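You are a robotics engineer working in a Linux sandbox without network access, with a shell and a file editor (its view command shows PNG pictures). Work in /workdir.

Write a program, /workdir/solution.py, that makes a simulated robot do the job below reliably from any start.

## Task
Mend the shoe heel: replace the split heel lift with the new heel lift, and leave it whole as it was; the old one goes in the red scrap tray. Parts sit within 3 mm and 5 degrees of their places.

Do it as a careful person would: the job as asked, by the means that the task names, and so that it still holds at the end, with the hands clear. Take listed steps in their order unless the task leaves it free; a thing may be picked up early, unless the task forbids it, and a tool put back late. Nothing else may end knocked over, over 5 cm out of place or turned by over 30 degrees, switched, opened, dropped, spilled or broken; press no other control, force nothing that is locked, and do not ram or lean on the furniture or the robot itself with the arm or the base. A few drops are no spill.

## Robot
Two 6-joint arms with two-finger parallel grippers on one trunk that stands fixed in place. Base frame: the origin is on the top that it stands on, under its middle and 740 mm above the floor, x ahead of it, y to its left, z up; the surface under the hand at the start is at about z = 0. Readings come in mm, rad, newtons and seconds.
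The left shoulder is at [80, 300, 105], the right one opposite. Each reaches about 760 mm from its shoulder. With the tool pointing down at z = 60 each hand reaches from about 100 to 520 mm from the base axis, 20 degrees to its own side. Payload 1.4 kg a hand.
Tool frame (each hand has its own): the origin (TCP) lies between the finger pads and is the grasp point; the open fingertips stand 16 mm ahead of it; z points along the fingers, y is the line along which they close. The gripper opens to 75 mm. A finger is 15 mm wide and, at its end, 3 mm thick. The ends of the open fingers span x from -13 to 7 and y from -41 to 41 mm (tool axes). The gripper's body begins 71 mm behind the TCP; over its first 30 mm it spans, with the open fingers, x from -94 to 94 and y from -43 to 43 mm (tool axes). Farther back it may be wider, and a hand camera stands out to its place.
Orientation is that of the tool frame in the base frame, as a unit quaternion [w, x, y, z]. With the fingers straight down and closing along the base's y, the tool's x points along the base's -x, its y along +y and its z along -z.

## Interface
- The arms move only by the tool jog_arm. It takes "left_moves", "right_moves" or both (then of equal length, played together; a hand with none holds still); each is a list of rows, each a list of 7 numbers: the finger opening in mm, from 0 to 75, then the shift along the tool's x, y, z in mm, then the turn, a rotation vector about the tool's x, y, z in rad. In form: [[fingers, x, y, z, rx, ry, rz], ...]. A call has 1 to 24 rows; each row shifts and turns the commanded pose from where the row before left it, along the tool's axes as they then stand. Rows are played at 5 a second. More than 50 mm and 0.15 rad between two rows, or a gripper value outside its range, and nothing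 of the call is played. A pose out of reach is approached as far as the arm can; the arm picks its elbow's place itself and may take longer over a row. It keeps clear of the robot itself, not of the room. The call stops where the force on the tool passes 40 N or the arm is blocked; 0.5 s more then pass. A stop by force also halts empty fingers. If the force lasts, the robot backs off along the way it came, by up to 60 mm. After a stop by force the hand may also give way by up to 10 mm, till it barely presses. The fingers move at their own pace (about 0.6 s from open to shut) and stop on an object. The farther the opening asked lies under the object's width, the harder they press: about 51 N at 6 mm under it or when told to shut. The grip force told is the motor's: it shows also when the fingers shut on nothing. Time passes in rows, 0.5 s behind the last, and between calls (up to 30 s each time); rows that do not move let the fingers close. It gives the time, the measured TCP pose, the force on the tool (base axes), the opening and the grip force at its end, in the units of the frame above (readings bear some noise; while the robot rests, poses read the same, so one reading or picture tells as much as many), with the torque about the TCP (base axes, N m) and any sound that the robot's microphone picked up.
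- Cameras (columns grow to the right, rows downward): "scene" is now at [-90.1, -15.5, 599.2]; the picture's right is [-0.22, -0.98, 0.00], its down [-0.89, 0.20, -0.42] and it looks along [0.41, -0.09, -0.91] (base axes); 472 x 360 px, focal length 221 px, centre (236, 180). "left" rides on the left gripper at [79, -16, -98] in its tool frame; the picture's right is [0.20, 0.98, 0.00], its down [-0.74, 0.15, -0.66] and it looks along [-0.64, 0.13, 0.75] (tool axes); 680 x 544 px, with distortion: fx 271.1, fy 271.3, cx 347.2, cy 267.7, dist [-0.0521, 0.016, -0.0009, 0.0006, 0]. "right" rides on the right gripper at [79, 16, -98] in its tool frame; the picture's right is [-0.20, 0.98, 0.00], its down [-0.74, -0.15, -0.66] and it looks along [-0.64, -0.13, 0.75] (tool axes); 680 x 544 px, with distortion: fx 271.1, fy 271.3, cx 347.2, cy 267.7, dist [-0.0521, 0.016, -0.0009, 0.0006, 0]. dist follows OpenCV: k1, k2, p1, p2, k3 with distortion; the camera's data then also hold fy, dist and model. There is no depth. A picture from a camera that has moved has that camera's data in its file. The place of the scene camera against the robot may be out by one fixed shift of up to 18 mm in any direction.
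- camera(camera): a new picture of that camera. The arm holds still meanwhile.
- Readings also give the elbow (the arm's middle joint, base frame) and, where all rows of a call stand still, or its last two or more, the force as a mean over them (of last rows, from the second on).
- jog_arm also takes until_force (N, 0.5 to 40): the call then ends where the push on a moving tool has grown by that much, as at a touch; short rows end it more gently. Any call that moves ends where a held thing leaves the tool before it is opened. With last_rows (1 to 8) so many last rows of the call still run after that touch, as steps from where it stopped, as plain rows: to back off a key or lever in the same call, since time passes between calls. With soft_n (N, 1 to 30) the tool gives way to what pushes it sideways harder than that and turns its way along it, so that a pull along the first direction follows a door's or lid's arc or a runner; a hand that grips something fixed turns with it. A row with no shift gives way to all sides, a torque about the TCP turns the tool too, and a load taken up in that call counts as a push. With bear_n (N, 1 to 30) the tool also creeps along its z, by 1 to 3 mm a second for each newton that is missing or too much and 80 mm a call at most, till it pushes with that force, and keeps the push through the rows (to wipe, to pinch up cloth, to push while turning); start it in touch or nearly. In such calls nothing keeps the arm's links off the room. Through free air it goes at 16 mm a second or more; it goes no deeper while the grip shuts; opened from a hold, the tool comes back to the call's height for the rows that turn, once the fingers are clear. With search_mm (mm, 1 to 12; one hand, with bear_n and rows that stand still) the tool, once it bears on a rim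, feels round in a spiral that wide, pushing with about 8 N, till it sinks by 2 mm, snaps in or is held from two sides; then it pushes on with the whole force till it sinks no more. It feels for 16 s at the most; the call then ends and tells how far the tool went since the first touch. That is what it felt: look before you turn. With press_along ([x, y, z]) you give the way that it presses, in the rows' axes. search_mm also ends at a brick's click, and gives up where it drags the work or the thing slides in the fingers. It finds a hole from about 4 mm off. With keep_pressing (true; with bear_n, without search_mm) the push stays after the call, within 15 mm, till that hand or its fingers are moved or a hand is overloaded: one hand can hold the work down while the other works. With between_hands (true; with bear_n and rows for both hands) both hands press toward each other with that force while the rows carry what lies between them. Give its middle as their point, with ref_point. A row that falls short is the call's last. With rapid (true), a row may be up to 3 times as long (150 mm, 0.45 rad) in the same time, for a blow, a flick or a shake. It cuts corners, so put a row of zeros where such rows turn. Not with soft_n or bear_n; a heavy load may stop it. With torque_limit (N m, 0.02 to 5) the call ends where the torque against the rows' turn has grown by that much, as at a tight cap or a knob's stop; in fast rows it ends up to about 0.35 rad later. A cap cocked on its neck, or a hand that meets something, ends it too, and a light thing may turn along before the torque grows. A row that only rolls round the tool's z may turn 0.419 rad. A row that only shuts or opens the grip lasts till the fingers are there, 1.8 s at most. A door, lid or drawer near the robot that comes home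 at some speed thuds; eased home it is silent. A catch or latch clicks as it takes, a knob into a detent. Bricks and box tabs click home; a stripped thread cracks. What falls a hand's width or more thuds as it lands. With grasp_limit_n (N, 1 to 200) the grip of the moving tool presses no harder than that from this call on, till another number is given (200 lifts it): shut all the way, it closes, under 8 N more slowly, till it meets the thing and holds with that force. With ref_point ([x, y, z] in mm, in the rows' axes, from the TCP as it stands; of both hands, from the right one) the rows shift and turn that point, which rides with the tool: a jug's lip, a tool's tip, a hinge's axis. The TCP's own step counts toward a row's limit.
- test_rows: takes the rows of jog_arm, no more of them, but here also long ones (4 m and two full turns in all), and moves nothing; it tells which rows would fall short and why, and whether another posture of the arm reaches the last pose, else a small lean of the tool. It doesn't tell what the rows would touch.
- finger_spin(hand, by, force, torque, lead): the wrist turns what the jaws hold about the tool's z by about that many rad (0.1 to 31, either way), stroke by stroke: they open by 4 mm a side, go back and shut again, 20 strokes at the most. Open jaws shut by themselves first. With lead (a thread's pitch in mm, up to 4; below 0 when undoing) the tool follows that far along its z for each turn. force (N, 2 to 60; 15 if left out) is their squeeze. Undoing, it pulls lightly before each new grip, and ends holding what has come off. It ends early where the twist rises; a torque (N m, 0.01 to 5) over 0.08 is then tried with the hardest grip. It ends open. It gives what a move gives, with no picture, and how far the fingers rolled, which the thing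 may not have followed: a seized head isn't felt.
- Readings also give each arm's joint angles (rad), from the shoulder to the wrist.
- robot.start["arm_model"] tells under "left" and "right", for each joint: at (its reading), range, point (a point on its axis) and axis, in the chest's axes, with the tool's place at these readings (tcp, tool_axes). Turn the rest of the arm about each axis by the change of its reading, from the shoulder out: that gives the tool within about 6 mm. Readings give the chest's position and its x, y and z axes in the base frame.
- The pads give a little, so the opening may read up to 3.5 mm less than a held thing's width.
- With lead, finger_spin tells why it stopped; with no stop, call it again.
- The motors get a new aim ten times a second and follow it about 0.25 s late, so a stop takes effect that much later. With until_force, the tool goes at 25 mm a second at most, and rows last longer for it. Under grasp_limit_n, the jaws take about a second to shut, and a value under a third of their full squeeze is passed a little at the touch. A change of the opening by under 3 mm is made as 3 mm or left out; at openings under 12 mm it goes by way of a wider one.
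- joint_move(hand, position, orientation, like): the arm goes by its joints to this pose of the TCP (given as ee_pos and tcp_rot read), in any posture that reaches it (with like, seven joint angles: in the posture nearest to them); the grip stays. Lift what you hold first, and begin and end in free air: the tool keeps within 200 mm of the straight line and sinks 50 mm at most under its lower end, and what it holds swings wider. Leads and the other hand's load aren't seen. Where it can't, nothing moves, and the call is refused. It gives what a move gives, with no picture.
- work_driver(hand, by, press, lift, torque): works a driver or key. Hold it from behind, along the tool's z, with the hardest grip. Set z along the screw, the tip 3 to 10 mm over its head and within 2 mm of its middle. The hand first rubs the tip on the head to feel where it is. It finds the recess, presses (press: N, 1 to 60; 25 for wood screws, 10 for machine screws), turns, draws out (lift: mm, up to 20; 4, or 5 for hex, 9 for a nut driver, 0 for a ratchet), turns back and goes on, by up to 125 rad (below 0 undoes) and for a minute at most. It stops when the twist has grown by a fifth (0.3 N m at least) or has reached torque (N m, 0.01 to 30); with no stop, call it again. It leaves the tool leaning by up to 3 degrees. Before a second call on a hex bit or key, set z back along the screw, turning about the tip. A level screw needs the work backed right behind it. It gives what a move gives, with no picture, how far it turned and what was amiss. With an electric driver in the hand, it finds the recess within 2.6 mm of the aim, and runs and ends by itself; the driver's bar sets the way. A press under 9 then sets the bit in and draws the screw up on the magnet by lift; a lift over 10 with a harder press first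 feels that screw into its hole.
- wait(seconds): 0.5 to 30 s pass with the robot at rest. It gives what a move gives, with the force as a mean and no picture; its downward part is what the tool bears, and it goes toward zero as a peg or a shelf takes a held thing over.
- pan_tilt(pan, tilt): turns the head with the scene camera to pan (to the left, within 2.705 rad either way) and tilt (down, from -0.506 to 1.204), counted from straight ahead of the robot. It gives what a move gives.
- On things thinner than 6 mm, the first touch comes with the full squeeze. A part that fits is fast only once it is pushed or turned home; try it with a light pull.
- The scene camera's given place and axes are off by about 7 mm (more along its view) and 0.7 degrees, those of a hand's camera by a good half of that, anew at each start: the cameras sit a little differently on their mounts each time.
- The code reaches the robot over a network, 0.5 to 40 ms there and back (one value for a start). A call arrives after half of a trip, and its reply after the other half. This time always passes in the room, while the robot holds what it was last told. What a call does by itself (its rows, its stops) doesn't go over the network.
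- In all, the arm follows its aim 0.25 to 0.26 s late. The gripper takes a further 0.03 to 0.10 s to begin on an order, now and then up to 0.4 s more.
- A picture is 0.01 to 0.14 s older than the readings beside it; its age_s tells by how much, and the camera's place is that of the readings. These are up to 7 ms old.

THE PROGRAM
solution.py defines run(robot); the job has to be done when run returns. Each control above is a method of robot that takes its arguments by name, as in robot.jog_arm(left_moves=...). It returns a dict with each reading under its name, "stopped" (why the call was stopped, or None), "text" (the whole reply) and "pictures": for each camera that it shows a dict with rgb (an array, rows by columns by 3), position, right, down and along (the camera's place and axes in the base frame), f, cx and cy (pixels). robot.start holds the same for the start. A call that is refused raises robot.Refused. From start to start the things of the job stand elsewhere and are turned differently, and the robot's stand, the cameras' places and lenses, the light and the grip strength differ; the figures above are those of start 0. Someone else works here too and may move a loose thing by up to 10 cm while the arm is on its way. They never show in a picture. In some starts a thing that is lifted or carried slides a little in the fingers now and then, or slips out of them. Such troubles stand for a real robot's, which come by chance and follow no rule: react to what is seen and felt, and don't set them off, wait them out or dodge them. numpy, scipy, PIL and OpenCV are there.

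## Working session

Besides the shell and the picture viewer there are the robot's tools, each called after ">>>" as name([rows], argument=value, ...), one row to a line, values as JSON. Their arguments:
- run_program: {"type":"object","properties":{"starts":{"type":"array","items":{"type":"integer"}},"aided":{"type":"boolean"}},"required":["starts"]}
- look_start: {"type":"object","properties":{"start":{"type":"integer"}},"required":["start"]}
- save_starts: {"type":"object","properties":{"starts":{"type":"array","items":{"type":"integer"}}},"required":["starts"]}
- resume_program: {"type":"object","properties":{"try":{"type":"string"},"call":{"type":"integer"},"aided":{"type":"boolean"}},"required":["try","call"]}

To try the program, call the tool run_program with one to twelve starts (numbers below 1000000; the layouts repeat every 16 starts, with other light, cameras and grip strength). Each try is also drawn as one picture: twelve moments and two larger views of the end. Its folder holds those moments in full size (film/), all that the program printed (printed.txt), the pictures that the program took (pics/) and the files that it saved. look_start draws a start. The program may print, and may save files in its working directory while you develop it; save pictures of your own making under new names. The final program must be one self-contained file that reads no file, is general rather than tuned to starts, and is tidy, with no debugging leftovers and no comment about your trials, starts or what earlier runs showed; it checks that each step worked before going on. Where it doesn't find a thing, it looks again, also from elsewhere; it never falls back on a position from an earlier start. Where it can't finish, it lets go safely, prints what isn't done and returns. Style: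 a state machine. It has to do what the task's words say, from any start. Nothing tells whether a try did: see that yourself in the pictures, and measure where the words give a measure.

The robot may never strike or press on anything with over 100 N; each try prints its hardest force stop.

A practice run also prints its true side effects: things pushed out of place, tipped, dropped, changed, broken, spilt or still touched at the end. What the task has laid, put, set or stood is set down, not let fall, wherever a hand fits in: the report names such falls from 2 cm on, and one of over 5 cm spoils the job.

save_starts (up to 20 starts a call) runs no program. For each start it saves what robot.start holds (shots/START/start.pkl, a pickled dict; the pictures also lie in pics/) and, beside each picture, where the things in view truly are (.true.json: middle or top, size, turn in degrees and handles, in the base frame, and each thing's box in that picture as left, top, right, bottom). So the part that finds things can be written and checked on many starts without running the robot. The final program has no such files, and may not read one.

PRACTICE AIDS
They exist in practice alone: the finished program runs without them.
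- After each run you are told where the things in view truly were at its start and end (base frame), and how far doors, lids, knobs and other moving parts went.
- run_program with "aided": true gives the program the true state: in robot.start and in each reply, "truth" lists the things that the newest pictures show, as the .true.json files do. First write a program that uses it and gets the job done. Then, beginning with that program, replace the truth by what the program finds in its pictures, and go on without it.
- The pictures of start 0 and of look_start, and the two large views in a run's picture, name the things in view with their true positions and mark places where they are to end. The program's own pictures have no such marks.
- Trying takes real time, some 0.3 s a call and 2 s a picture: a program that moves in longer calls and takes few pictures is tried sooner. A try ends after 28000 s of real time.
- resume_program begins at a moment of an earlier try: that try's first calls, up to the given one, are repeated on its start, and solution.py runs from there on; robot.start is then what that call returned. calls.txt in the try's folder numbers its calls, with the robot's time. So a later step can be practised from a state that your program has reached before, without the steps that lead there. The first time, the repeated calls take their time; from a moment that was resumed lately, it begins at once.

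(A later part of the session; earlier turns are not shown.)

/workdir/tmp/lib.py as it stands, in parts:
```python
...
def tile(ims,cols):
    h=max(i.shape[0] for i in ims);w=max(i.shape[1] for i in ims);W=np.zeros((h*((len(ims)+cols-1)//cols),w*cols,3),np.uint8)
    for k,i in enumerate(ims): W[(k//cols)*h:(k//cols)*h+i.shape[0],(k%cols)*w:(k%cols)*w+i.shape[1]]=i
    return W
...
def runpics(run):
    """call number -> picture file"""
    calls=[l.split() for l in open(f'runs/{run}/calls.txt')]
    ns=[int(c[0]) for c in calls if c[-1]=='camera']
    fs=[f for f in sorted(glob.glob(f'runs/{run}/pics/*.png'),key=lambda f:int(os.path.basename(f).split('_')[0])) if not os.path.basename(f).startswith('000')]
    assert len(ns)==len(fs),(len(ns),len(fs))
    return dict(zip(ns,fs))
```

```bash
cd /workdir && cat src/e_arm.py src/f_hand.py
```

```text
# ---------------------------------------------------------------- the arms

class Trouble(Exception):
    """A step did not work out."""


class Chain:
    """The six joints of one arm."""

    def __init__(self, start, side):
        model = start['arm_model'][side]
        chest = frame_of_axes(start['chest position'], *start['chest axes'])
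        self.used = [k for k, axis in enumerate(model['axis']) if np.any(axis)]
        self.home = np.array(model['at'])[self.used]
        self.limits = np.array(model['range'])[self.used]
        self.points = carry(chest, model['point'])[self.used]
        self.axes = unit(np.array(model['axis'])[self.used]) @ chest[:3, :3].T
        self.tool = chest @ frame_of_axes(model['tcp'], *model['tool_axes'])
        self.foot = self.points[0] * [1, 1, 0]

    def forward(self, joints):
        """The tool's pose, and how it shifts and turns with each joint."""
        pose, axes, points = np.eye(4), [], []
        for axis, point, angle in zip(self.axes, self.points, joints - self.home):
            axes.append(pose[:3, :3] @ axis)
            points.append(carry(pose, point))
            link = frame(turn=axis * angle)
            link[:3, 3] = point - link[:3, :3] @ point
            pose = pose @ link
        pose = pose @ self.tool
        return pose, np.vstack([np.cross(axes, pose[:3, 3] - np.array(points)).T, np.array(axes).T])

    def pose(self, joints):
        return self.forward(joints)[0]

    def bearing(self, place):
        return np.arctan2(place[1] - self.foot[1], place[0] - self.foot[0])

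    def seed(self, goal):
        """The usual posture, swung toward a goal and rolled to its heading."""
        joints = self.home.copy()
        joints[0] += (self.bearing(goal[:3, 3]) - self.bearing(self.tool[:3, 3])) * self.axes[0, 2]
        pose, rates = self.forward(joints)
        joints[5] += wrapped(heading(goal) - heading(pose)) * np.sign(rates[5, 5])
        return joints

    def solve(self, goal, joints=None, margin=0.04):
        """Joint angles for a pose that keep a margin from their limits, or None."""
        joints = self.seed(goal) if joints is None else joints
        weight = np.repeat([1.0, 200.0], 3)
        for _ in range(25):
            pose, rates = self.forward(joints)
            error = weight * np.r_[goal[:3, 3] - pose[:3, 3], turn_of(goal @ inverse(pose))]
            if np.abs(error).max() < 0.01:
                inside = (joints > self.limits[:, 0] + margin) & (joints < self.limits[:, 1] - margin)
                return joints if inside.all() else None
            rates *= weight[:, None]
            step = np.linalg.solve(rates.T @ rates + 25 * np.eye(6), rates.T @ error)
            joints = joints + step * min(1, 0.4 / np.abs(step).max())
        return None


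class Arm:
    """One arm, with what is known of its joints' offsets and of how far friction lets them trail."""

    def __init__(self, robot, side):
        self.robot, self.side = robot, side
        self.chain = Chain(robot.start, side)
        self.offset = np.zeros(6)
        self.lag = np.outer([-1, 1], [0.006, 0.02, 0.017, 0.02, 0.016, 0.014])
        self.fingers = WIDE
        self.aim = None
        self.sounds = ''
        self.reply = robot.start

    def reading(self, name):
        return np.array(self.reply[f'{self.side}_{name}'], float)

    @property
    def motors(self):
        return self.reading('joint angles')[self.chain.used]

    @property
    def joints(self):
        return self.motors + self.offset

    @property
    def tool(self):
        return self.chain.pose(self.joints)

    def trim(self, seen, height):
        """Correct the joints' offsets by a thing that is seen at a pose but lies level at a known height."""
        tool, rates = self.chain.forward(self.joints)
        rise = rates[2] + np.cross(rates[3:].T, seen[:3, 3] - tool[:3, 3])[:, 2]
        doubt = np.array([1.5, 0.4 * DEG, 0.4 * DEG])
        rates = np.vstack([rise, rates[3:5]]) / doubt[:, None]
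        error = np.r_[height - seen[2, 3], np.cross(seen[:3, 2], Z)[:2]] / doubt
        firmness = np.diag((np.array([1, 0.7, 1, 2, 2, 1]) * DEG) ** -2)
        self.offset = self.offset + np.linalg.solve(rates.T @ rates + firmness, rates.T @ error)

    def relax(self):
        """Aim the motors at where they are, which ends any push and makes the commanded pose known."""
        aim = self.chain.pose(self.motors + self.lag.mean(axis=0))
        x, y, z, w = Rotation.from_matrix(aim[:3, :3]).as_quat().tolist()
        self.reply = self.robot.joint_move(hand=self.side, position=aim[:3, 3].tolist(), orientation=[w, x, y, z],
                                           like=self.reading('joint angles').tolist())
        self.aim = aim

    def send(self, steps, **options):
        rows = [[float(self.fingers), *map(float, step)] for step in steps]
        self.reply = self.robot.jog_arm(**{f'{self.side}_moves': rows}, **options)
        self.sounds += str(self.reply.get('heard') or '')

    def jog(self, steps):
        self.send(steps)
        if self.reply['stopped'] or 'out of reach' in self.reply['text']:
            self.aim = None
            raise Trouble(f"the {self.side} hand stopped: {self.reply['stopped'] or 'out of reach'}")

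    def command(self, postures, stride):
        """Lead the motors' aim through postures and let the joints come to rest."""
        if self.aim is None:
            self.relax()
        steps, start = [], self.chain.solve(self.aim, self.motors, -1)
        for posture in postures:
            ends = [self.chain.pose(start + share * (posture - start)) for share in np.linspace(0, 1, 9)]
            longest = max(size(gap(a, b), stride, 0.14) for a, b in zip(ends, ends[1:]))
            for share in np.linspace(0, 1, int(8.2 * longest) + 2)[1:]:
                pose = self.chain.pose(start + share * (posture - start))
                steps.append(gap(self.aim, pose))
                self.aim = pose
            start = posture
        steps += [np.zeros(6)] * 2
        for first in range(0, len(steps), 24):
            self.jog(steps[first:first + 24])

    def follow(self, postures, stride=40.0, free=True):
        """Go through postures, aiming each joint ahead by as much as it trails. A move in free air tells how much."""
        aims, last, was = [], self.joints, np.zeros(6)
        for posture in postures:
            run = posture - last
            way = np.sign(run) * (np.abs(run) > DEAD_STEP)
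            lead = self.lag.mean(axis=0) + way * (self.lag[1] - self.lag[0]) / 2 - self.offset
            if (way != was).any() and np.abs(run).max() > 0.05:
                aims.append(last + run * 0.025 / np.abs(run).max() + lead)
            aims.append(posture + lead)
            last, was = posture, way
        self.command(aims, stride)
        if free:
            for row, moved in zip(self.lag, (run < -0.5 * RUN_UP, run > 0.5 * RUN_UP)):
                row[moved] += 0.5 * np.clip(last - self.joints, -0.015, 0.015)[moved]
            self.lag = np.clip(self.lag, [[-0.045], [-0.01]], [[0.01], [0.045]])

    def posture(self, goal, joints=None):
        joints = self.chain.solve(goal, self.joints if joints is None else joints, 0.0)
        if joints is None:
            raise Trouble(f'the {self.side} hand cannot reach')
        return joints

    def line(self, start, goal, stride):
        """Postures along the straight way from a posture to a pose."""
        origin, postures = self.chain.pose(start), [start]
        step = gap(origin, goal)
        for share in np.linspace(0, 1, int(size(step, stride, 0.12)) + 2)[1:]:
            postures.append(self.posture(origin @ frame(share * step[:3], share * step[3:]), postures[-1]))
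        return postures[1:]

    def glide(self, goal, stride=15.0, free=True):
        self.follow(self.line(self.joints, goal, stride), stride + 20, free)

    def approach(self, goal):
        """Come down on a pose with a run-up in every joint: friction spoils smaller steps."""
        end = self.posture(goal)
        run = self.posture(raised(goal, 12)) - end
        self.follow([end + np.where(run > -DEAD_STEP, 1, -1) * np.maximum(np.abs(run), RUN_UP), end])

    def ease(self):
        """End a push where the hand stands."""
        self.follow([self.joints], free=False)

    def grip(self, opening):
        self.fingers = opening
        self.jog(np.zeros((3, 6)))
# ---------------------------------------------------------------- the hands

class World:
    """What is known of the things on the table."""

    def __init__(self):
        self.stack = list(WORN)
        self.lying = {}
        self.leads = {}
        self.tray = None
        self.fixed = [Block(np.eye(4), (0, 0, 0), (0, 0, 700), 45.0)]


class Hand(Arm):
    """An arm with its camera and the part that it holds."""

    def __init__(self, robot, side, world):
        super().__init__(robot, side)
        self.world = world
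        self.outward = 1 if side == 'left' else -1
        self.mount = MOUNTS[side]
        self.stand = self.at_heel = None
        self.held = self.in_hand = None
        self.resting = False
        world.fixed.append(Block(frame(self.chain.foot), (0, 0, 0), (0, 0, 130), 60.0))

    # ---- seeing

    def calibrate(self, picture):
        """Find how the camera sits from where it sees the open fingers."""
        fit = fit_model(Shot(picture), finger_model(self.side, WIDE), inverse(MOUNTS[self.side]), spread(4, 0.4), 20)
        if scores(fit, 0.7):
            self.mount = inverse(fit.pose)
        return scores(fit, 0.7)

    def look(self):
        """A picture without the gripper; the pose of a held part is measured anew and the part left out too."""
        picture = self.robot.camera(camera=self.side)['pictures'][self.side]
        shot, back = Shot(picture, self.tool @ self.mount, HAND_SHADE), inverse(self.mount)
        opening = self.reading('opening')
        shot.cover(carry(back, corners_of((-45, -60, -110), (25, 60, -62))))
        if self.held:
            self.see_held(shot)
            shot.cover(carry(back @ self.in_hand, outline_of(self.held)))
        for side, outline in finger_outlines(self.side, opening):
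            root = corners_of((-36, opening / 2, -66), (10, opening / 2 + 25, -66)) * [1, side, 1]
            shot.cover(carry(back, np.vstack([outline, root])))
        return shot

    def see_held(self, shot):
        guess = inverse(self.mount) @ self.in_hand
        fit = fit_model(shot, part_model(self.held), guess, spread(3, 4), 12)
        if not scores(fit, 0.85):
            swung = [inverse(self.mount) @ frame(Z * 12, Y * angle * DEG) @ frame(-Z * 12) @ self.in_hand
                     for angle in (-30, -15, 0, 15, 30)]
            fit = best_of([fit] + [fit_model(shot, part_model(self.held), pose, spread(6, 8), 24) for pose in swung])
        if not scores(fit, 0.6):
            raise Trouble(f'the {self.held.name} does not show in the fingers')
        self.in_hand = self.mount @ fit.pose

    def see_stand(self, shot, stack, doubt=2.5, search=False):
        """Measure where the stand is; it is level, so it also tells how the hand is really turned."""
        guess = inverse(shot.pose) @ self.stand
        fit = fit_model(shot, stand_model(stack), guess, spread(2 + doubt, [doubt, doubt, 2]), 10 + 4 * doubt)
        if search and not scores(fit, 0.9):
            fit = best_of([fit, sight_stand(shot, stack, self.stand[:3, 3], 90)])
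        if not scores(fit, 0.75) or fit.count < 60:
            return False
        self.trim(shot.pose @ fit.pose, SEAT_Z)
        shot.pose = self.tool @ self.mount
        self.stand = shot.pose @ fit.pose
        return True

    def see_part(self, shot, part, near):
        """The pose of a part that should lie close to a known pose, or None."""
        fit = fit_model(shot, part_model(part), inverse(shot.pose) @ near, spread(4, 4), 16)
        if scores(fit, 0.75) and tint_error(shot.top_tint(part, fit.pose), part, shot.shade) < 1:
            return shot.pose @ fit.pose
        return None

    # ---- finding the way

    def obstacles(self, without=None):
        parts = [Block(pose, (0, 0, 0), (0, 0, -20), 36.0) for part, pose in self.world.lying.items() if part != without]
        return self.world.fixed + parts + ([] if self.stand is None else shoe_blocks(self.stand, self.world.stack))

    def points(self):
        points = gripper_points(self.side, self.reading('opening'))
        return np.vstack([points, carry(self.in_hand, outline_of(self.held))]) if self.held else points

    def room_at(self, pose, points, without=None, rise=40.0):
        """How clear of everything the hand keeps on its way straight down to a pose; below 0 out of reach."""
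        if self.chain.solve(pose) is None or self.chain.solve(raised(pose, rise)) is None:
            return -np.inf
        return clearance(carry(pose, points) + np.arange(0, 130, 15)[:, None, None] * Z, self.obstacles(without))

    def over(self, pose, height):
        """A pose straight above another, leaning outward as far as the arm needs to get there."""
        place = np.r_[pose[:2, 3], max(height, pose[2, 3])]
        bearing = self.chain.bearing(place)
        for lean in np.arange(0, 45, 5) * DEG:
            lifted = frame(place, lean * np.array([np.sin(bearing), -np.cos(bearing), 0])) @ frame(-pose[:3, 3]) @ pose
            if self.chain.solve(lifted) is not None:
                return lifted
        return pose

    def around(self, radius, bearing, height, pitch):
        """A pose by its distance and bearing from the arm's foot, facing away from it."""
        place = self.chain.foot + [radius * np.cos(bearing), radius * np.sin(bearing), height]
        return pointing_down(place, bearing, pitch)

    def crossing(self, postures):
        """The least clearance on the way through postures, low things on the table included."""
        poses = [self.chain.pose(joints) for a, b in zip(postures, postures[1:])
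                 for joints in np.linspace(a, b, int(np.abs(b - a).max() / 0.06) + 2)]
        points = np.array([carry(pose, self.points()) for pose in poses])
        return min(clearance(points, self.obstacles()), points[..., 2].min() - LOW_THINGS)

    def travel(self, goal):
        """Go up, across and down to a pose, no higher than it takes to keep clear of everything."""
        start, end, ways = self.joints, self.chain.solve(goal, margin=0.0), []
        if end is None:
            raise Trouble(f'the {self.side} hand cannot reach')
        for height, draw_in in [(height, False) for height in (0, 85, 120, 155, 190, 215)] + [(190, True), (215, True)]:
            try:
                up, down = (self.line(joints, self.over(self.chain.pose(joints), height), 30) for joints in (start, end))
                inner = [self.posture(self.around(260, self.chain.bearing(pose[:3, 3]), height, 20 * DEG), self.chain.home)
                         for pose in (self.tool, goal) if draw_in]
            except Trouble:
                continue
            room = self.crossing([up[-1], *inner, down[-1]])
            ways.append((room, up + inner + down[::-1] + [end]))
            if room > 22:
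                break
        room, way = max(ways, key=lambda pair: pair[0], default=(-np.inf, None))
        if room < 3:
            raise Trouble(f'the {self.side} hand has no clear way')
        self.resting = False
        self.follow([b for a, b in zip([start] + way, way) if np.abs(b - a).max() > 0.002] or [end])
        if size(gap(self.tool, goal), 25, 10 * DEG) > 1:
            self.aim = None
            raise Trouble(f'the {self.side} hand was held back on its way')

    def rest(self):
        if not self.resting:
            self.travel(self.around(280, self.outward * 105 * DEG, 185, 15 * DEG))
            self.resting = True

    def viewpoint(self, place):
        """A free pose from which the camera sees a place past the shoe, or None."""
        bearing, points = self.chain.bearing(place), self.points()
        for distance in (200, 260):
            for turn in np.array([0, 35, -35, 70, -70, 100, -100]) * DEG:
                for pitch in np.array([5, 20, -10, 35]) * DEG:
                    pose = pointing_down(place, bearing + turn, pitch)
                    pose = pose @ frame(-self.mount[:3, 3] - distance * np.array([-0.36, 0, 0.93]))
                    ray = np.linspace(carry(pose, self.mount[:3, 3]), place, 16)[:-4]
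                    if (self.chain.solve(pose) is not None and clearance(carry(pose, points), self.obstacles()) > 25
                            and clearance(ray, shoe_blocks(self.stand, self.world.stack)) > 15):
                        return pose
        return None

    # ---- handling

    def send(self, steps, **options):
        super().send(steps, **options)
        if self.held and self.reading('opening') < self.held.width - 10:
            part, self.held, self.aim = self.held, None, None
            self.world.leads[part] = [carry(self.tool @ self.in_hand, centre_of(part) * X)]
            raise Trouble(f'the {part.name} slipped out of the fingers')

    def close_on(self, part, pose):
        self.grip(0.0)
        if not -5 < self.reading('opening') - part.width < 0.6:
            raise Trouble(f'the fingers did not close on the {part.name}')
        self.held, self.in_hand = part, inverse(self.tool) @ pose

    def let_go(self, opening=WIDE):
        """Open the fingers and draw them up clear of the part; gives where it was left."""
        self.ease()
        pose, self.held = self.tool @ self.in_hand, None
        self.grip(opening)
        self.glide(self.over(self.tool, self.tool[2, 3] + 35))
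        return pose

    def push_down(self, depth, stride=5.0):
        """Aim so far straight down; gives how far the hand stayed above that."""
        goal = raised(self.tool, -depth)
        self.glide(goal, stride, free=False)
        return self.tool[2, 3] - goal[2, 3]

    def feel_down(self):
        """Feel round in a small spiral until the held part sinks."""
        down = self.tool[:3, :3].T @ -Z
        self.aim = None
        self.send(np.zeros((2, 6)), bear_n=10, search_mm=4, press_along=down.tolist())
        self.relax()

    def press(self, force):
        """Push straight down, harder step by step, until there is a click or the force is reached."""
        start = self.tool
        for depth in range(8, 80, 7):
            if 'snap' in self.sounds or self.reading('mean force')[2] > force:
                break
            self.glide(raised(start, -depth), 5, free=False)

    def set_down(self, pose, opening=WIDE):
        """Lower the held part on to a pose until something bears it, and let go."""
        goal = pose @ inverse(self.in_hand)
        self.travel(raised(goal, 45))
        self.look()
        goal = pose @ inverse(self.in_hand)
        self.glide(raised(goal, 5), 10)
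        while self.push_down(12) < 6:
            if self.tool[2, 3] < goal[2, 3] - 25:
                raise Trouble(f'nothing bears the {self.held.name}')
        return self.let_go(opening)
```

```bash
cd /workdir && cat src/g_job.py dev_hook.py build.sh resume.sh lg.sh lg2.sh tmp/lib.py tmp/sub.py
```

```text
# ---------------------------------------------------------------- the job

class Job:
    """The state machine: each state does one step, checks it and returns the next state."""

    def __init__(self, robot):
        self.robot, self.world = robot, World()
        self.left, self.right = self.hands = [Hand(robot, side, self.world) for side in ('left', 'right')]
        self.scrapped = self.clicked = False
        self.tried = Counter()

    def run(self):
        state, steps = self.survey, Counter()
        while state:
            steps['all'] += 1
            try:
                state = state()
            except (Trouble, self.robot.Refused) as trouble:
                print(f'{state.__name__}: {trouble}')
                steps['failed'] += 1
                state = self.recover
            if state and (steps['failed'] > MOST_FAILURES or steps['all'] > MOST_STEPS):
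                state = self.give_up()

    # ---- what is to be done

    def holder(self):
        return next((hand for hand in self.hands if hand.held), None)

    def owner(self, part):
        """The hand that brings a part to where it belongs."""
        return self.right if part == SPLIT else self.left

    def wanted(self):
        """The part that is to be moved next."""
        stack = self.world.stack
        if stack != MENDED[:len(stack)]:
            return stack[-1]
        if not self.scrapped:
            return SPLIT
        return MENDED[len(stack)] if len(stack) < len(MENDED) else None

    def use(self, hand):
        for other in self.hands:
            if other is not hand:
                other.rest()
        return hand

    def seat_for(self, hand, layer):
        return hand.stand @ frame(Z * height_of(self.world.stack[:layer]))

    def tray_pose(self, hand, in_hand):
        """A pose for the old lift in the tray at which the hand can hold it, or None."""
        points = gripper_points(hand.side, SPLIT.width)
        way = hand.chain.bearing(self.world.tray[:3, 3]) + np.pi - heading(inverse(in_hand))
        for turn in np.array([0, 45, -45, 90, -90]) * DEG:
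            pose = frame(self.world.tray[:3, 3] + Z * TRAY_FLOOR, Z * (way + turn)) @ frame(-centre_of(SPLIT) * X)
            if hand.room_at(pose @ inverse(in_hand), points) > 10:
                return pose
        return None

    def can_deliver(self, hand, part, in_hand, spare=0.0):
        """Whether a hand that holds a part like this can put it where it belongs."""
        if part == SPLIT:
            return self.tray_pose(hand, in_hand) is not None
        grip = inverse(in_hand)
        return (hand is self.left and finger_room(in_hand) > -1 and -5 * DEG < np.arcsin(grip[0, 2]) < 32 * DEG
                and abs(wrapped(heading(grip) - np.pi)) < 20 * DEG
                and all(hand.chain.solve(raised(hand.stand @ grip, height)) is not None
                        for height in (0, PIN_TOP + 18 + spare)))

    def grips_for(self, hand, part, pose, direct=False):
        """Ways to grip a lying part, the best first: room round the hand counts, and not having to regrip."""
        points, grips = gripper_points(hand.side, WIDE), []
        for turn in (0,) if direct else (0, 180, 90, -90):
            for pitch in (15, 20, 25) if direct else (15, 20, 10, 25, 5, 30, 0, -10, -20):
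                grip = grip_on(part, turn * DEG, pitch * DEG)
                room = hand.room_at(pose @ grip, points, part)
                if room > 2:
                    delivers = self.can_deliver(hand, part, inverse(grip), 15)
                    merit = min(room, 14) + 7 * delivers - 0.1 * abs(pitch - 15) - 2 * (turn % 180 != 0)
                    if delivers or not direct:
                        grips.append((merit - 5 * self.tried[part, hand.side, turn], turn, grip))
        return sorted(grips, key=lambda entry: -entry[0])

    def scene_shots(self):
        for hand in self.hands:
            hand.rest()
        for pan in (0.3, -0.3):
            self.robot.pan_tilt(pan=pan, tilt=1.15)
            yield Shot(self.robot.camera(camera='scene')['pictures']['scene'])

    # ---- states

    def survey(self):
        """Find the stand, the tray, the leaflet and the new lift."""
        for hand in self.hands:
            if not hand.calibrate(self.robot.start['pictures'][hand.side]):
                hand.rest()
                hand.calibrate(self.robot.camera(camera=hand.side)['pictures'][hand.side])
            if not hand.resting:
                hand.glide(hand.around(280, hand.chain.bearing(hand.tool[:3, 3]), 185, 15 * DEG), 30)
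        shots = list(self.scene_shots())
        stands = [(sight_stand(shot, WORN, WORKPLACE, 400, True), shot) for shot in shots]
        stands = [level(shot.pose @ fit.pose, SEAT_Z) for fit, shot in stands if scores(fit, 0.82)]
        trays = [tray for shot in shots[::-1] if (tray := TopView(shot, WORKPLACE + 20 * Z, 600, 4).tray()) is not None]
        if not stands or not trays:
            raise Trouble('the shoe or the tray is not in sight')
        self.left.stand = self.right.stand = stands[0]
        self.world.tray = trays[0]
        self.world.fixed += filter(None, [TopView(shots[0], WORKPLACE + 250 * X, 600, 5).leaflet()])
        found = sight_parts(shots[0], NEW, WORKPLACE, 450, True)
        if found and found[0][0] > 0.9:
            self.world.lying[NEW] = found[0][1]
        return self.choose

    def choose(self):
        hand, part = self.holder(), self.wanted()
        if self.world.tray is None:
            return self.survey
        if hand:
            if hand.held != part or not self.can_deliver(hand, part, hand.in_hand):
                return self.park
            return self.scrap if part == SPLIT else self.put_on
        if part is None:
            return self.finish if self.clicked else self.press_home
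        if part in self.world.stack:
            return self.take_off
        return self.pick_up if part in self.world.lying else self.search

    def take_off(self):
        """Grip the top part of the heel by its sides and draw it off the pins."""
        stack = self.world.stack
        part, layer = stack[-1], len(stack) - 1
        hand = self.use(self.owner(part))
        turn = 0.0 if hand is self.left else np.pi
        grips = [grip_on(part, turn, pitch * DEG, STACK_GRIP_ROOM) for pitch in (15, 18, 21, 24, 27, 30)]
        grip = next((grip for grip in grips
                     if hand.chain.solve(raised(self.seat_for(hand, layer) @ grip, 50)) is not None), grips[-1])

        def goal(doubt=0.4):
            if not hand.see_stand(hand.look(), stack, doubt, search=doubt > 1):
                raise Trouble('the heel is not in sight')
            return self.seat_for(hand, layer) @ grip

        hand.grip(WIDE)
        hand.travel(hand.over(self.seat_for(hand, layer) @ grip, 195))
        hand.glide(raised(goal(2.5), 22))
        self.home_in(hand, goal, [3.0, 2.0, 1.3])
        hand.at_heel = hand.offset, hand.stand
        hand.close_on(part, self.seat_for(hand, layer))
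        start = hand.tool
        clear = PIN_TOP - height_of(stack[:layer]) + 8
        for pull in (clear + 8, clear + 30, clear + 55):
            hand.glide(hand.over(start, start[2, 3] + pull), 6, free=False)
            if hand.tool[2, 3] - start[2, 3] > clear:
                break
        else:
            hand.let_go()
            raise Trouble(f'the {part.name} does not come off')
        stack.pop()
        self.clicked = False
        hand.glide(hand.over(start, 190))
        if not hand.see_stand(hand.look(), stack, 0.8):
            raise Trouble('the heel does not look as it should')
        return self.choose

    def home_in(self, hand, goal, within):
        """Come down on a goal that is measured anew each time, until the hand is close enough to it."""
        target = goal()
        for attempt in range(8):
            hand.approach(target)
            target = goal()
            miss = carry(inverse(hand.stand), [hand.tool[:3, 3], target[:3, 3]])
            slack = 1 + max(attempt - 2, 0) * 0.25
            if (np.abs(miss[0] - miss[1]) < slack * np.array(within)).all() and size(gap(hand.tool, target), 9, 2 * DEG) < slack:
                return
        raise Trouble('the hand does not get close enough')

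    def park(self):
        """Set the held part down on bare table, turned so that it can be taken from there to where it belongs."""
        hand = self.use(self.holder())
        part, owner = hand.held, self.owner(hand.held)
        outward = (65, 95, 35, 0, -30) if hand is owner else (-45, -70, -25)
        for bearing in np.array(outward) * DEG * hand.outward:
            hand.travel(hand.around(280 if hand is owner else 340, bearing, 185, 15 * DEG))
            view = TopView(hand.look(), hand.tool[:3, 3] * [1, 1, 0], 200, 2.0)
            room, places = view.room()[::6, ::6].ravel(), view.places[::6, ::6].reshape(-1, 3)
            merit = np.minimum(room, 62) - 0.05 * np.linalg.norm(places - hand.tool[:3, 3] * [1, 1, 0], axis=1)
            for place in [places[k] for k in np.argsort(-merit) if room[k] > 50][:40]:
                for turn in np.array([0, 30, -30, 60, -60, 90, -90]) * DEG:
                    pose = frame(place, Z * (owner.chain.bearing(place) + turn))
                    tool = pose @ inverse(hand.in_hand)
                    if (hand.room_at(tool, gripper_points(hand.side, WIDE)) > 20
                            and self.grips_for(owner, part, pose, direct=True)):
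                        self.world.lying[part] = hand.set_down(pose)
                        return self.choose
        raise Trouble(f'there is no room to set the {part.name} down')

    def scrap(self):
        """Lay the split lift in the tray."""
        hand = self.use(self.holder())
        for attempt in range(3):
            above = hand.over(self.tray_pose(hand, hand.in_hand) @ inverse(hand.in_hand), 170)
            hand.travel(above)
            tray = TopView(hand.look(), self.world.tray[:3, 3] + 20 * Z, 260, 3.0).tray()
            if tray is None:
                self.robot.pan_tilt(pan=-0.4, tilt=1.15)
                hand.rest()
                shot = Shot(self.robot.camera(camera='scene')['pictures']['scene'])
                tray = TopView(shot, WORKPLACE + 20 * Z, 600, 4).tray()
                self.world.tray = self.world.tray if tray is None else tray
                raise Trouble('the tray is not where it was')
            moved, self.world.tray = np.linalg.norm(tray[:3, 3] - self.world.tray[:3, 3]), tray
            if not self.can_deliver(hand, SPLIT, hand.in_hand):
                return self.choose
            if moved < 25:
                break
        self.world.lying[SPLIT] = hand.set_down(self.tray_pose(hand, hand.in_hand), SPLIT.width + 10)
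        hand.glide(hand.over(hand.tool, 130))
        hand.grip(WIDE)
        shot = hand.look()
        self.note(hand, shot, SPLIT, hand.see_part(shot, SPLIT, self.world.lying[SPLIT]))
        return self.choose

    def note(self, hand, shot, part, pose):
        """Take note of where a picture shows a part: nowhere, on the pins, in the tray or lying loose."""
        self.world.lying.pop(part, None)
        if pose is None:
            return
        self.world.leads.pop(part, None)
        if size(gap(self.seat_for(hand, len(self.world.stack)), pose), 5, 8 * DEG) < 1:
            self.world.stack.append(part)
            return
        tray = TopView(shot, pose[:3, 3] * [1, 1, 0] + 20 * Z, 140, 3.0).tray() if part == SPLIT else None
        if tray is not None and np.abs(carry(inverse(tray) @ pose, centre_of(part)))[:2].max() < 42 and tilt(pose) < 12 * DEG:
            self.scrapped = True
        else:
            self.world.lying[part] = pose

    def search(self):
        """Look for the wanted part: where it was last, wherever the head camera suggests, then all round."""
        part = self.wanted()
        leads = list(self.world.leads.pop(part, []))
        leads += [place * [1, 1, 0] for place in leads]
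        found = [pair for shot in self.scene_shots() for pair in sight_parts(shot, part, WORKPLACE, 500, True)]
        found.sort(key=lambda pair: -pair[0])
        leads = [pose[:3, 3] for score, pose in found if score > 0.9][:2] + leads
        leads += list(carry(raised(self.left.stand, -SEAT_Z), [[20, 90, 0], [-70, 70, 0], [140, 90, 0]]))
        leads += [pose[:3, 3] for score, pose in found if 0.75 < score <= 0.9][:3]
        leads += [hand.around(radius, hand.outward * bearing * DEG, 0, 0)[:3, 3] for hand in (self.owner(part), *self.hands)
                  for radius in (220, 380) for bearing in (-60, -20, 20, 60, 100)]
        seen = []
        for place in leads:
            if all(np.linalg.norm(place - other) > 25 for other in seen) and self.inspect(part, place):
                return self.choose
            seen.append(place)
        raise Trouble(f'the {part.name} is nowhere to be seen')

    def inspect(self, part, place):
        """Look closely for a part round a place; tells whether it is there."""
        for hand in sorted(self.hands, key=lambda hand: np.linalg.norm(place - hand.chain.foot) - 150 * (hand is self.owner(part))):
            viewpoint = hand.viewpoint(place)
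            if viewpoint is not None:
                self.use(hand).travel(viewpoint)
                shot = hand.look()
                hand.see_stand(shot, self.world.stack)
                found = [pose for score, pose in sight_parts(shot, part, place, 170) if score > 0.78]
                self.note(hand, shot, part, found[0] if found else None)
                return bool(found)
        return False

    def pick_up(self):
        """Look at the wanted part where it lies, and grip it."""
        part, lying = self.wanted(), self.world.lying
        last = lying.pop(part)[:3, 3]
        if not self.inspect(part, last):
            self.world.leads[part] = [last + 70 * way for way in (X, -X, Y, -Y)]
        if part not in lying:
            return self.choose
        choices = [(hand, self.grips_for(hand, part, lying[part])) for hand in sorted(self.hands, key=lambda hand: hand is not self.owner(part))]
        hand, (_, turn, grip) = next(((hand, grips[0]) for hand, grips in choices if grips), (None, (None,) * 3))
        if hand is None:
            raise Trouble(f'no hand can get at the {part.name}')

        def goal():
            shot = hand.look()
            hand.see_stand(shot, self.world.stack)
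            pose = hand.see_part(shot, part, lying[part])
            if pose is None:
                found = [pose for score, pose in sight_parts(shot, part, lying[part][:3, 3], 50) if score > 0.78]
                if not found or size(gap(found[0], lying[part]), 30, 15 * DEG) > 1:
                    raise Trouble(f'the {part.name} is not where it was')
                pose = found[0]
            lying[part] = pose
            return pose @ grip

        self.use(hand).travel(raised(lying[part] @ grip, 40))
        hand.glide(raised(goal(), 18))
        self.tried[part, hand.side, turn] += 1
        self.home_in(hand, goal, [2.5, 2.5, 2.0])
        hand.close_on(part, lying[part])
        self.tried[part, hand.side, turn] -= 1
        del lying[part]
        hand.glide(raised(hand.tool, 40))
        hand.look()
        return self.choose

    def put_on(self):
        """Bring the held part's holes over the pins and push it down on to the stack."""
        hand, stack = self.use(self.left), self.world.stack
        part, layer = hand.held, len(stack)

        def goal(doubt=0.4):
            if not hand.see_stand(hand.look(), stack, doubt):
                raise Trouble('the heel is not in sight')
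            return hand.stand @ frame([0.5, 0, PIN_TOP + 2.5]) @ inverse(hand.in_hand)

        hand.offset, hand.stand = hand.at_heel
        hand.travel(hand.over(hand.stand @ inverse(hand.in_hand), 195))
        goal(0.8)
        if not self.can_deliver(hand, part, hand.in_hand):
            return self.choose
        self.home_in(hand, goal, [1.0, 1.0, 1.8])

        def height():
            hand.see_stand(hand.look(), stack, 0.6)
            return gap(hand.stand, hand.tool @ hand.in_hand)[2]

        hand.sounds = ''
        hand.push_down(12, 1.5)
        above = height()
        if above > ON_PINS:
            hand.feel_down()
            above = height()
        if above > ON_PINS:
            raise Trouble(f'the {part.name} missed the pins')
        hand.push_down(max(above - height_of(stack), 0) + 8)
        if height() > height_of(stack) + 2.5 or part == TIP:
            hand.press(28)
            height()
        self.clicked = part == TIP and 'snap' in hand.sounds
        pose = hand.let_go()
        shot = hand.look()
        hand.see_stand(shot, stack + [part])
        self.note(hand, shot, part, hand.see_part(shot, part, pose))
        return self.choose

    def press_home(self):
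        self.clicked = True
        return self.choose

    def recover(self):
        """Get the hands up and free after a step that failed."""
        for hand in self.hands:
            if not hand.resting:
                hand.relax()
                if hand.held in self.world.stack:
                    hand.held = None
                if not hand.held:
                    hand.grip(WIDE)
                hand.glide(hand.over(hand.tool, min(hand.tool[2, 3] + 45, 195)), free=False)
        return self.choose

    def finish(self):
        for hand in self.hands:
            hand.rest()
        print('The heel is mended and the split lift lies in the tray.')

    def give_up(self):
        print('Not done.')


def run(robot):
    Job(robot).run()


# ---- DEV
import re as _re, time as _time
np.set_printoptions(precision=1, suppress=True, linewidth=200)
VERBOSE = True
_log = []
def _p(*a):
    line = ' '.join(str(x) for x in a); _log.append(line)
class _Spy:
    def __init__(s, r): s.r = r; s.start = r.start; s.Refused = r.Refused; s.t = 0; s.n = 0; s.truth = {}
    def __getattr__(s, name):
        def call(**kw):
            rep = getattr(s.r, name)(**kw); s.t = rep.get('time', s.t); s.n += 1
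            for t in rep.get('truth', []):
                if 'centre' in t: s.truth[t['name']] = t
            extra = {k: v for k, v in rep.items() if not _re.match(r'(left|right|chest|head|time|text|pictures|truth|age|stops)', k) and v}
            h = kw.get('hand') or kw.get('camera') or next((k[:-6] for k in kw if k.endswith('_moves')), None)
            if name == 'camera': _p(f'   #{s.n} camera', h, extra or '')
            elif h: _p(f'   #{s.n} {s.t}', name, h, len(kw.get(h+'_moves', [])), rep[h+'_ee_pos'], 'F', rep.get(h+'_mean force', rep[h+'_ft_force']), 'T', rep[h+'_ft_torque'], 'g', rep[h+'_opening'], rep[h+'_grasp_force'], extra or '')
            return rep
        return call
def _g(e): return f'{e[:3]} {e[3:]/DEG}'
def _wrap(cls, name, after):
    f = getattr(cls, name)
    def w(self, *a, **k):
        out = f(self, *a, **k); after(self, out, *a, **k); return out
    w.__name__ = name; setattr(cls, name, w)
_fit = fit_model; _last = []
def fit_model(*a, **k):
    f = _fit(*a, **k)
    if f: _last.append(f'{f.score:.2f}/{f.count}')
    return f
def _fits():
    s = ' '.join(_last[-7:]); _last.clear(); return s
_wrap(Hand, 'see_stand', lambda s, o, *a, **k: _p('      stand', o, _fits(), s.stand[:3, 3], round(heading(s.stand)/DEG, 1), 'off', s.offset/DEG, ('held@stand ' + _g(gap(s.stand, s.tool@s.in_hand))) if s.held else ''))
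_wrap(Hand, 'see_held', lambda s, o, *a: _p('      held', s.held.name, _fits(), 'tips', carry(inverse(s.in_hand), Z*16), 'rot', turn_of(inverse(s.in_hand)@inverse(pointing_down((0, 0, 0), 0)))/DEG, 'tint', [round(float(v), 2) for v in a[0].top_tint(s.held, inverse(s.mount)@s.in_hand)]))
_wrap(Hand, 'see_part', lambda s, o, *a: _p('      part', a[1].name, _fits(), None if o is None else (o[:3, 3], round(heading(o)/DEG), round(tilt(o)/DEG), np.round(a[0].top_tint(a[1], inverse(a[0].pose)@o), 2).tolist())))
_wrap(Hand, 'approach', lambda s, o, g: _p('      approach err', (s.tool-g)[:3, 3]))
_wrap(Hand, 'push_down', lambda s, o, *a: _p('      push', a, round(o, 1), 'lag', (1e3*(s.chain.solve(s.aim, s.motors, -1)-s.motors)).round()))
_wrap(Job, 'inspect', lambda s, o, part, place: _p('    inspect', part.name, place, o, _fits(), s.world.lying[part][:3, 3] if part in s.world.lying else ''))
_wrap(Job, 'grips_for', lambda s, o, h, part, pose, direct=False: direct or _p('    grips', h.side, [(round(m, 1), t, round(np.arccos(-g[2, 2])/DEG)) for m, t, g in o[:4]]))
def _state(name):
    f = getattr(Job, name)
    def w(self):
        part = self.holder().held if self.holder() else self.wanted()
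        _save(self); _p(f'== {name} {part.name if part else ""} t={self.robot.t} #{self.robot.n}'); _seq.append(f'{name}:{part.name.split()[0] if part else ""}#{self.robot.n}')
        try: return f(self)
        except Exception as e: _p('   !!', repr(e), _fits()); _seq[-1] += '!'; raise
    w.__name__ = name; setattr(Job, name, w)
_seq = []
for _n in ('survey', 'take_off', 'park', 'scrap', 'search', 'pick_up', 'put_on', 'press_home', 'recover', 'finish', 'turn_over', 'draw_out', 'check'):
    if hasattr(Job, _n): _state(_n)
import pickle as _pk
_PARTS = {p.name: p for p in (TIP, SOUND, SPLIT, NEW)}
def _enc(x):
    if isinstance(x, Part): return ('#P', x.name)
    if isinstance(x, Block): return ('#B', tuple(x))
    if isinstance(x, dict): return ('#C' if isinstance(x, Counter) else '#D', [(_enc(k), _enc(v)) for k, v in x.items() if k not in ('pictures', 'truth')])
    if isinstance(x, (list, tuple, set)): return ('#' + type(x).__name__, [_enc(v) for v in x])
    return x
def _dec(x):
    if not isinstance(x, tuple): return x
    t, v = x
    if t == '#P': return _PARTS[v]
    if t == '#B': return Block(*v)
    if t in ('#D', '#C'): return (Counter if t == '#C' else dict)({_dec(k): _dec(w) for k, w in v})
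    return {'#list': list, '#tuple': tuple, '#set': set}[t](_dec(w) for w in v)
_states = {}
def _own(o): return _enc({k: v for k, v in vars(o).items() if k not in ('robot', 'world', 'chain', 'left', 'right', 'hands')})
def _save(job): _states[job.robot.n] = _pk.dumps((_enc(job.robot.start), [_own(o) for o in (job, job.world, job.left, job.right)]))
RESUME = FIRST = None
def run(robot):
    spy = _Spy(robot)
    if RESUME:
        start, own = _pk.loads(RESUME[1]); spy.start = _dec(start); spy.n = RESUME[0]
    job = Job(spy)
    if RESUME:
        for o, d in zip((job, job.world, job.left, job.right), own): vars(o).update(_dec(d))
        job.survey = job.choose
    try: FIRST(job) if FIRST else job.run()
    finally:
        _pk.dump(_states, open('states.pkl', 'wb')); open('log.txt', 'w').write('\n'.join(_log)); print(' '.join(_seq))
#!/bin/bash
cd /workdir
python3 - "$@" <<'PY'
import glob,sys
s='\n\n\n'.join(open(f).read().strip('\n') for f in sorted(glob.glob('src/[a-z]_*.py')))+'\n'
for f in sys.argv[1:]: s+=open(f).read()
compile(s,'solution.py','exec'); open('solution.py','w').write(s); print(s.count('\n'),'lines')
PY
#!/bin/bash
# resume.sh run call [extra hook]
cd /workdir
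python3 - "$1" "$2" <<'PY'
import pickle,sys
s=pickle.load(open(f'runs/{sys.argv[1]}/states.pkl','rb')); n=int(sys.argv[2])
open('tmp/resume_hook.py','w').write(f'\nRESUME = ({n}, {s[n]!r})\n')
PY
./build.sh dev_hook.py tmp/resume_hook.py $3
#!/bin/bash
# lg.sh run from to
f=runs/$1/log.txt
sed -E -e 's/"[a-z]* joints allow[^]]*\],? ?//' -e "s/'stops so far': [^}]+//" -e 's/\{\}//' -e 's/([0-9]\.[0-9]{2})[0-9]{5,}/\1/g' -e 's/jog_arm //' $f | grep -v 'camera [a-z]* *$' | awk -v a=$2 -v b=$3 '{ if (match($0,/#[0-9]+/)) n=substr($0,RSTART+1,RLENGTH-1)+0; if (n>=a && n<=b) print }' | cut -c1-200
#!/bin/bash
./lg.sh "$@" | grep -v "stand False" | sed -E 's/ T \[[^]]*\]//; s/ tint \[[^]]*\]//; s/(heel lift|heel tip)//; s/  +/ /g; s/array//'
import glob, pickle, sys, json, time, os
for f in sorted(glob.glob('src/[a-z]_*.py')): exec(compile(open(f).read(), f, 'exec'))
import vis
np.set_printoptions(precision=2,suppress=True,linewidth=170)
def pics(n,cam): return sorted(glob.glob(f'data/{n}/pics/*_{cam}.png'))
def truth(n): return json.load(open(f'data/{n}/truth2.json'))
def tpose(t,part):
    p=frame(t['centre'],Z*t['yaw']*DEG); return p@frame(-centre_of(part))
def drawfit(s,model,pose,box=None,scale=2,gamma=.8,extra=()):
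    o=Outline(s,model,pose);px=o.place(pose)[0];c=o.clarities(pose)>.4
    rgb=s.rgb.copy(); rgb[s.covered>0]=rgb[s.covered>0]*.7+[0,0,70]
    return vis.zoom({'rgb':rgb.clip(0,255).astype(np.uint8)},box or (0,0,s.width,s.height),scale,lines=extra,pts=[(px[c],(0,255,0)),(px[~c],(255,0,255))],gamma=gamma)
def tile(ims,cols):
    h=max(i.shape[0] for i in ims);w=max(i.shape[1] for i in ims);W=np.zeros((h*((len(ims)+cols-1)//cols),w*cols,3),np.uint8)
    for k,i in enumerate(ims): W[(k//cols)*h:(k//cols)*h+i.shape[0],(k%cols)*w:(k%cols)*w+i.shape[1]]=i
    return W
def cover_hand(s,hand,mount,opening):
    for side,o in finger_outlines(hand,opening):
        root=np.array([[x,y+opening/2,-66] for x in (-36,10) for y in (0,25)])*[1,side,1]
        s.cover(carry(inverse(mount),np.vstack([o,root])))
    s.cover(carry(inverse(mount),corners_of((-45,-60,-110),(25,60,-62))))
def handshot(f,hand,opening=75,mounts={}):
    d=os.path.dirname(f); 
    if (d,hand) not in mounts:
        s0=Shot(vis.load(f'{d}/000_{hand}.png')); mounts[d,hand]=inverse(fit_model(s0,finger_model(hand,75),inverse(MOUNTS[hand]),spread(4,.4),20).pose)
    s=Shot(vis.load(f)); cover_hand(s,hand,mounts[d,hand],opening); s.mount=mounts[d,hand]; return s
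def runpics(run):
    """call number -> picture file"""
    calls=[l.split() for l in open(f'runs/{run}/calls.txt')]
    ns=[int(c[0]) for c in calls if c[-1]=='camera']
    fs=[f for f in sorted(glob.glob(f'runs/{run}/pics/*.png'),key=lambda f:int(os.path.basename(f).split('_')[0])) if not os.path.basename(f).startswith('000')]
    assert len(ns)==len(fs),(len(ns),len(fs))
    return dict(zip(ns,fs))
def sub(p,a,b,n=1):
    p=p if '/' in p or p.startswith('dev') else next(f for f in __import__('glob').glob('src/*.py') if f.startswith('src/'+p+'_'))
    s=open(p).read(); assert s.count(a)==n,(p,a,s.count(a)); open(p,'w').write(s.replace(a,b))
```

```bash
cd /workdir && ./lg2.sh 020_start3 84 125 | head -70; ls runs/020_start3 runs/020_start3/film
```

```text
 #84 125.0 right 6 [306.2, -304.4, 57.3] F [-0.05, 0.15, -1.31] g 67.8 0.0 
 #85 127.6 right 10 [305.1, -304.4, 131.2] F [-0.34, -0.01, -1.66] g 67.8 0.0 
 #86 129.1 right 3 [304.6, -304.0, 131.4] F [-0.61, 0.08, -1.56] g 74.9 0.0 
 part split 0.99/82 (([ 313.3, -312.3, -0.4]), 178, 1, [-0.20, -0.18, -0.27])
== pick_up new t=129.1 #87
 #88 133.0 right 16 [-11.3, -570.3, 189.0] F [0.55, 2.12, -2.22] g 74.9 0.1 
 #89 138.4 left 24 [198.1, 152.3, 82.8] F [0.1, 0.5, 1.1] g 75.0 0.1 
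 #90 139.3 left 2 [201.3, 149.1, 82.1] F [-0.12, 0.05, 1.19] g 75.0 0.0 
 inspect new [189. 149. -1.7] True 0.97/81 0.71/83 0.42/85 0.51/85 [188.4 159.7 -0.4]
 grips left [(20.5, 0, 20), (20.0, 0, 25), (19.5, 0, 30), (np.float64(17.1), 0, 15)]
 grips right [(14.0, 0, 15), (13.5, 0, 20), (13.0, 0, 25), (12.5, 0, 30)]
 #92 143.9 left 17 [184.5, 151.7, 58.6] F [-0.28, 0.1, 1.09] g 75.0 0.0 
 part new 0.95/84 (([189.1, 158.7, -0.1]), -5, 1, [-0.00, -0.01, 0.01])
 #94 145.6 left 5 [183.8, 154.1, 38.2] F [-1.91, 3.09, 3.74] g 74.7 0.1 
 part new 0.92/84 (([188.7, 157.8, -0. ]), -5, 1, [-0.11, -0.01, 0.01])
 #96 147.5 left 6 [184.3, 153.1, 33.6] F [-11.05, 12.05, 21.45] g 73.9 0.1 
 approach err [-2.3 2.5 14.1]
 part new 0.92/83 (([187.2, 158.5, -2.1]), -5, 0, [-0.18, -0.01, 0.01])
 #98 149.2 left 5 [184.3, 153.2, 33.3] F [-14.86, 15.83, 27.91] g 73.8 0.1 
 approach err [-1.2 2.1 15.6]
 part new 0.92/84 (([186.9, 158.6, -2.7]), -5, 0, [-0.15, -0.01, 0.01])
 #100 150.9 left 5 [184.1, 153.2, 33.2] F [-15.21, 16.79, 29.4] g 73.6 0.0 
 approach err [-0.6 1.6 16.5]
 part new 0.92/84 (([187.4, 158.2, -2.7]), -5, 0, [-0.15, -0.01, 0.01])
 #102 152.5 left 5 [185.3, 153.4, 36.3] F [-17.44, 18.34, 30.92] g 74.9 0.1 {'stopped': 'stopped in row 5 (left hand): the force on the tool passed its limit at 44 N (the readin
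 !! Trouble('the left hand stopped: stopped in row 5 (left hand): the force on the tool passed its limit at 44 N (the readings are from after the stop); the commanded pose is now the measured one') 
== recover new t=152.5 #102
 #103 153.2 joint_move left 0 [185.5, 153.7, 36.3] F [-1.2, 0.8, 4.1] g 74.9 0.0 
 #104 154.3 left 3 [185.5, 153.6, 36.3] F [-1.73, 1.44, 3.86] g 74.9 0.0 
 #105 156.3 left 7 [185.2, 154.5, 82.1] F [-0.19, -0.3, -1.56] g 75.0 0.0 
== pick_up new t=156.3 #105
 #106 158.7 left 9 [200.1, 161.1, 77.0] F [-1.78, 0.98, -1.06] g 75.0 0.0 
 inspect new [187.4 158.2 -2.7] True 0.95/85 0.70/83 0.25/84 0.42/77 [188.1 159.5 -0.3]
 grips left [(15.5, 0, 20), (15.0, 0, 25), (14.5, 0, 30), (np.float64(12.5), 0, 15)]
 grips right [(14.0, 0, 15), (13.5, 0, 20), (13.0, 0, 25), (12.5, 0, 30)]
 #108 163.2 left 17 [182.9, 152.8, 50.3] F [0.16, 0.07, 0.93] g 75.0 0.1 
 part new 0.95/84 (([188.3, 157.9, 0.3]), -5, 1, [-0.02, -0.01, 0.01])
 #110 164.8 left 4 [182.6, 153.5, 38.2] F [-4.62, 5.86, 12.16] g 74.6 0.0 
 part new 0.93/84 (([188.3, 158.1, -0.4]), -5, 1, [-0.11, -0.01, 0.01])
 #112 166.7 left 6 [183.5, 152.1, 32.9] F [-15.13, 15.03, 27.67] g 73.8 0.1 
 approach err [-2.4 1.2 13.8]
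 part new 0.90/84 (([188. , 158.7, -2.7]), -5, 1, [-0.18, -0.01, 0.01])
 #114 168.3 left 5 [184.0, 152.4, 36.2] F [-17.06, 16.93, 30.38] g 74.7 0.1 {'stopped': 'stopped in row 5 (left hand): the force on the tool passed its limit at 42 N (the readin
 !! Trouble('the left hand stopped: stopped in row 5 (left hand): the force on the tool passed its limit at 42 N (the readings are from after the stop); the commanded pose is now the measured one') 
== recover new t=168.3 #114
 #115 169.1 joint_move left 0 [184.1, 152.6, 36.3] F [-0.4, 1.1, 3.5] g 74.9 0.1 
 #116 170.2 left 3 [184.1, 152.6, 36.3] F [-1.26, 1.31, 3.08] g 74.9 0.0 
 #117 172.2 left 7 [184.4, 153.0, 82.5] F [0.45, -0.12, -1.75] g 75.0 0.1 
== pick_up new t=172.2 #117
 #118 174.5 left 9 [201.5, 162.5, 78.5] F [-1.56, 0.81, -1.04] g 75.0 0.0 
 inspect new [188. 158.7 -2.7] True 0.93/88 0.71/83 0.43/66 0.25/83 [188.3 159.8 -0.2]
 grips left [(np.float64(12.0), -90, 15), (np.float64(11.5), -90, 20), (np.float64(11.5), -90, 10), (np.float64(11.0), -90, 25)]
 grips right [(14.0, 0, 15), (13.5, 0, 20), (13.0, 0, 25), (12.5, 0, 30)]
 #120 178.2 left 13 [185.0, 160.4, 51.4] F [-0.35, 0.02, 1.13] g 75.0 0.0 
 part new 0.88/84 (([188.2, 156.7, -0.8]), -6, 1, [-0.27, -0.01, 0.01])
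 #122 179.8 left 4 [182.3, 160.5, 39.5] F [-1.97, 7.58, 11.87] g 74.7 0.1 
 part new 0.88/84 (([187.7, 156.1, -0.7]), -6, 1, [-0.31, -0.00, 0.02])
 #124 181.7 left 6 [183.4, 159.2, 33.8] F [-11.27, 15.61, 27.49] g 73.9 0.0 
 approach err [-0.6 6. 15.1]
 part new 0.87/84 (([187.1, 156.3, -3.6]), -6, 1, [-0.31, -0.01, 0.01])
runs/020_start3:
calls.txt
film
film.png
log.txt
pics
printed.txt
solution.py
states.pkl

runs/020_start3/film:
00_0s.png
01_15s.png
02_30s.png
03_45s.png
04_61s.png
05_82s.png
06_103s.png
07_123s.png
08_152s.png
09_172s.png
10_207s.png
11_238s.png
```

```bash
cd /workdir && cat > tmp/t.py <<'E'
exec(open('tmp/lib.py').read())
p=runpics('020_start3')
ks=[k for k in p if 86<=k<=104]; print(ks)
ims=[cv2.imread(p[k]) for k in ks[:6]]
cv2.imwrite('tmp/o.png',tile(ims,3))
E
python3 - < tmp/t.py
```

```text
[87, 91, 93, 95, 97, 99, 101]
```

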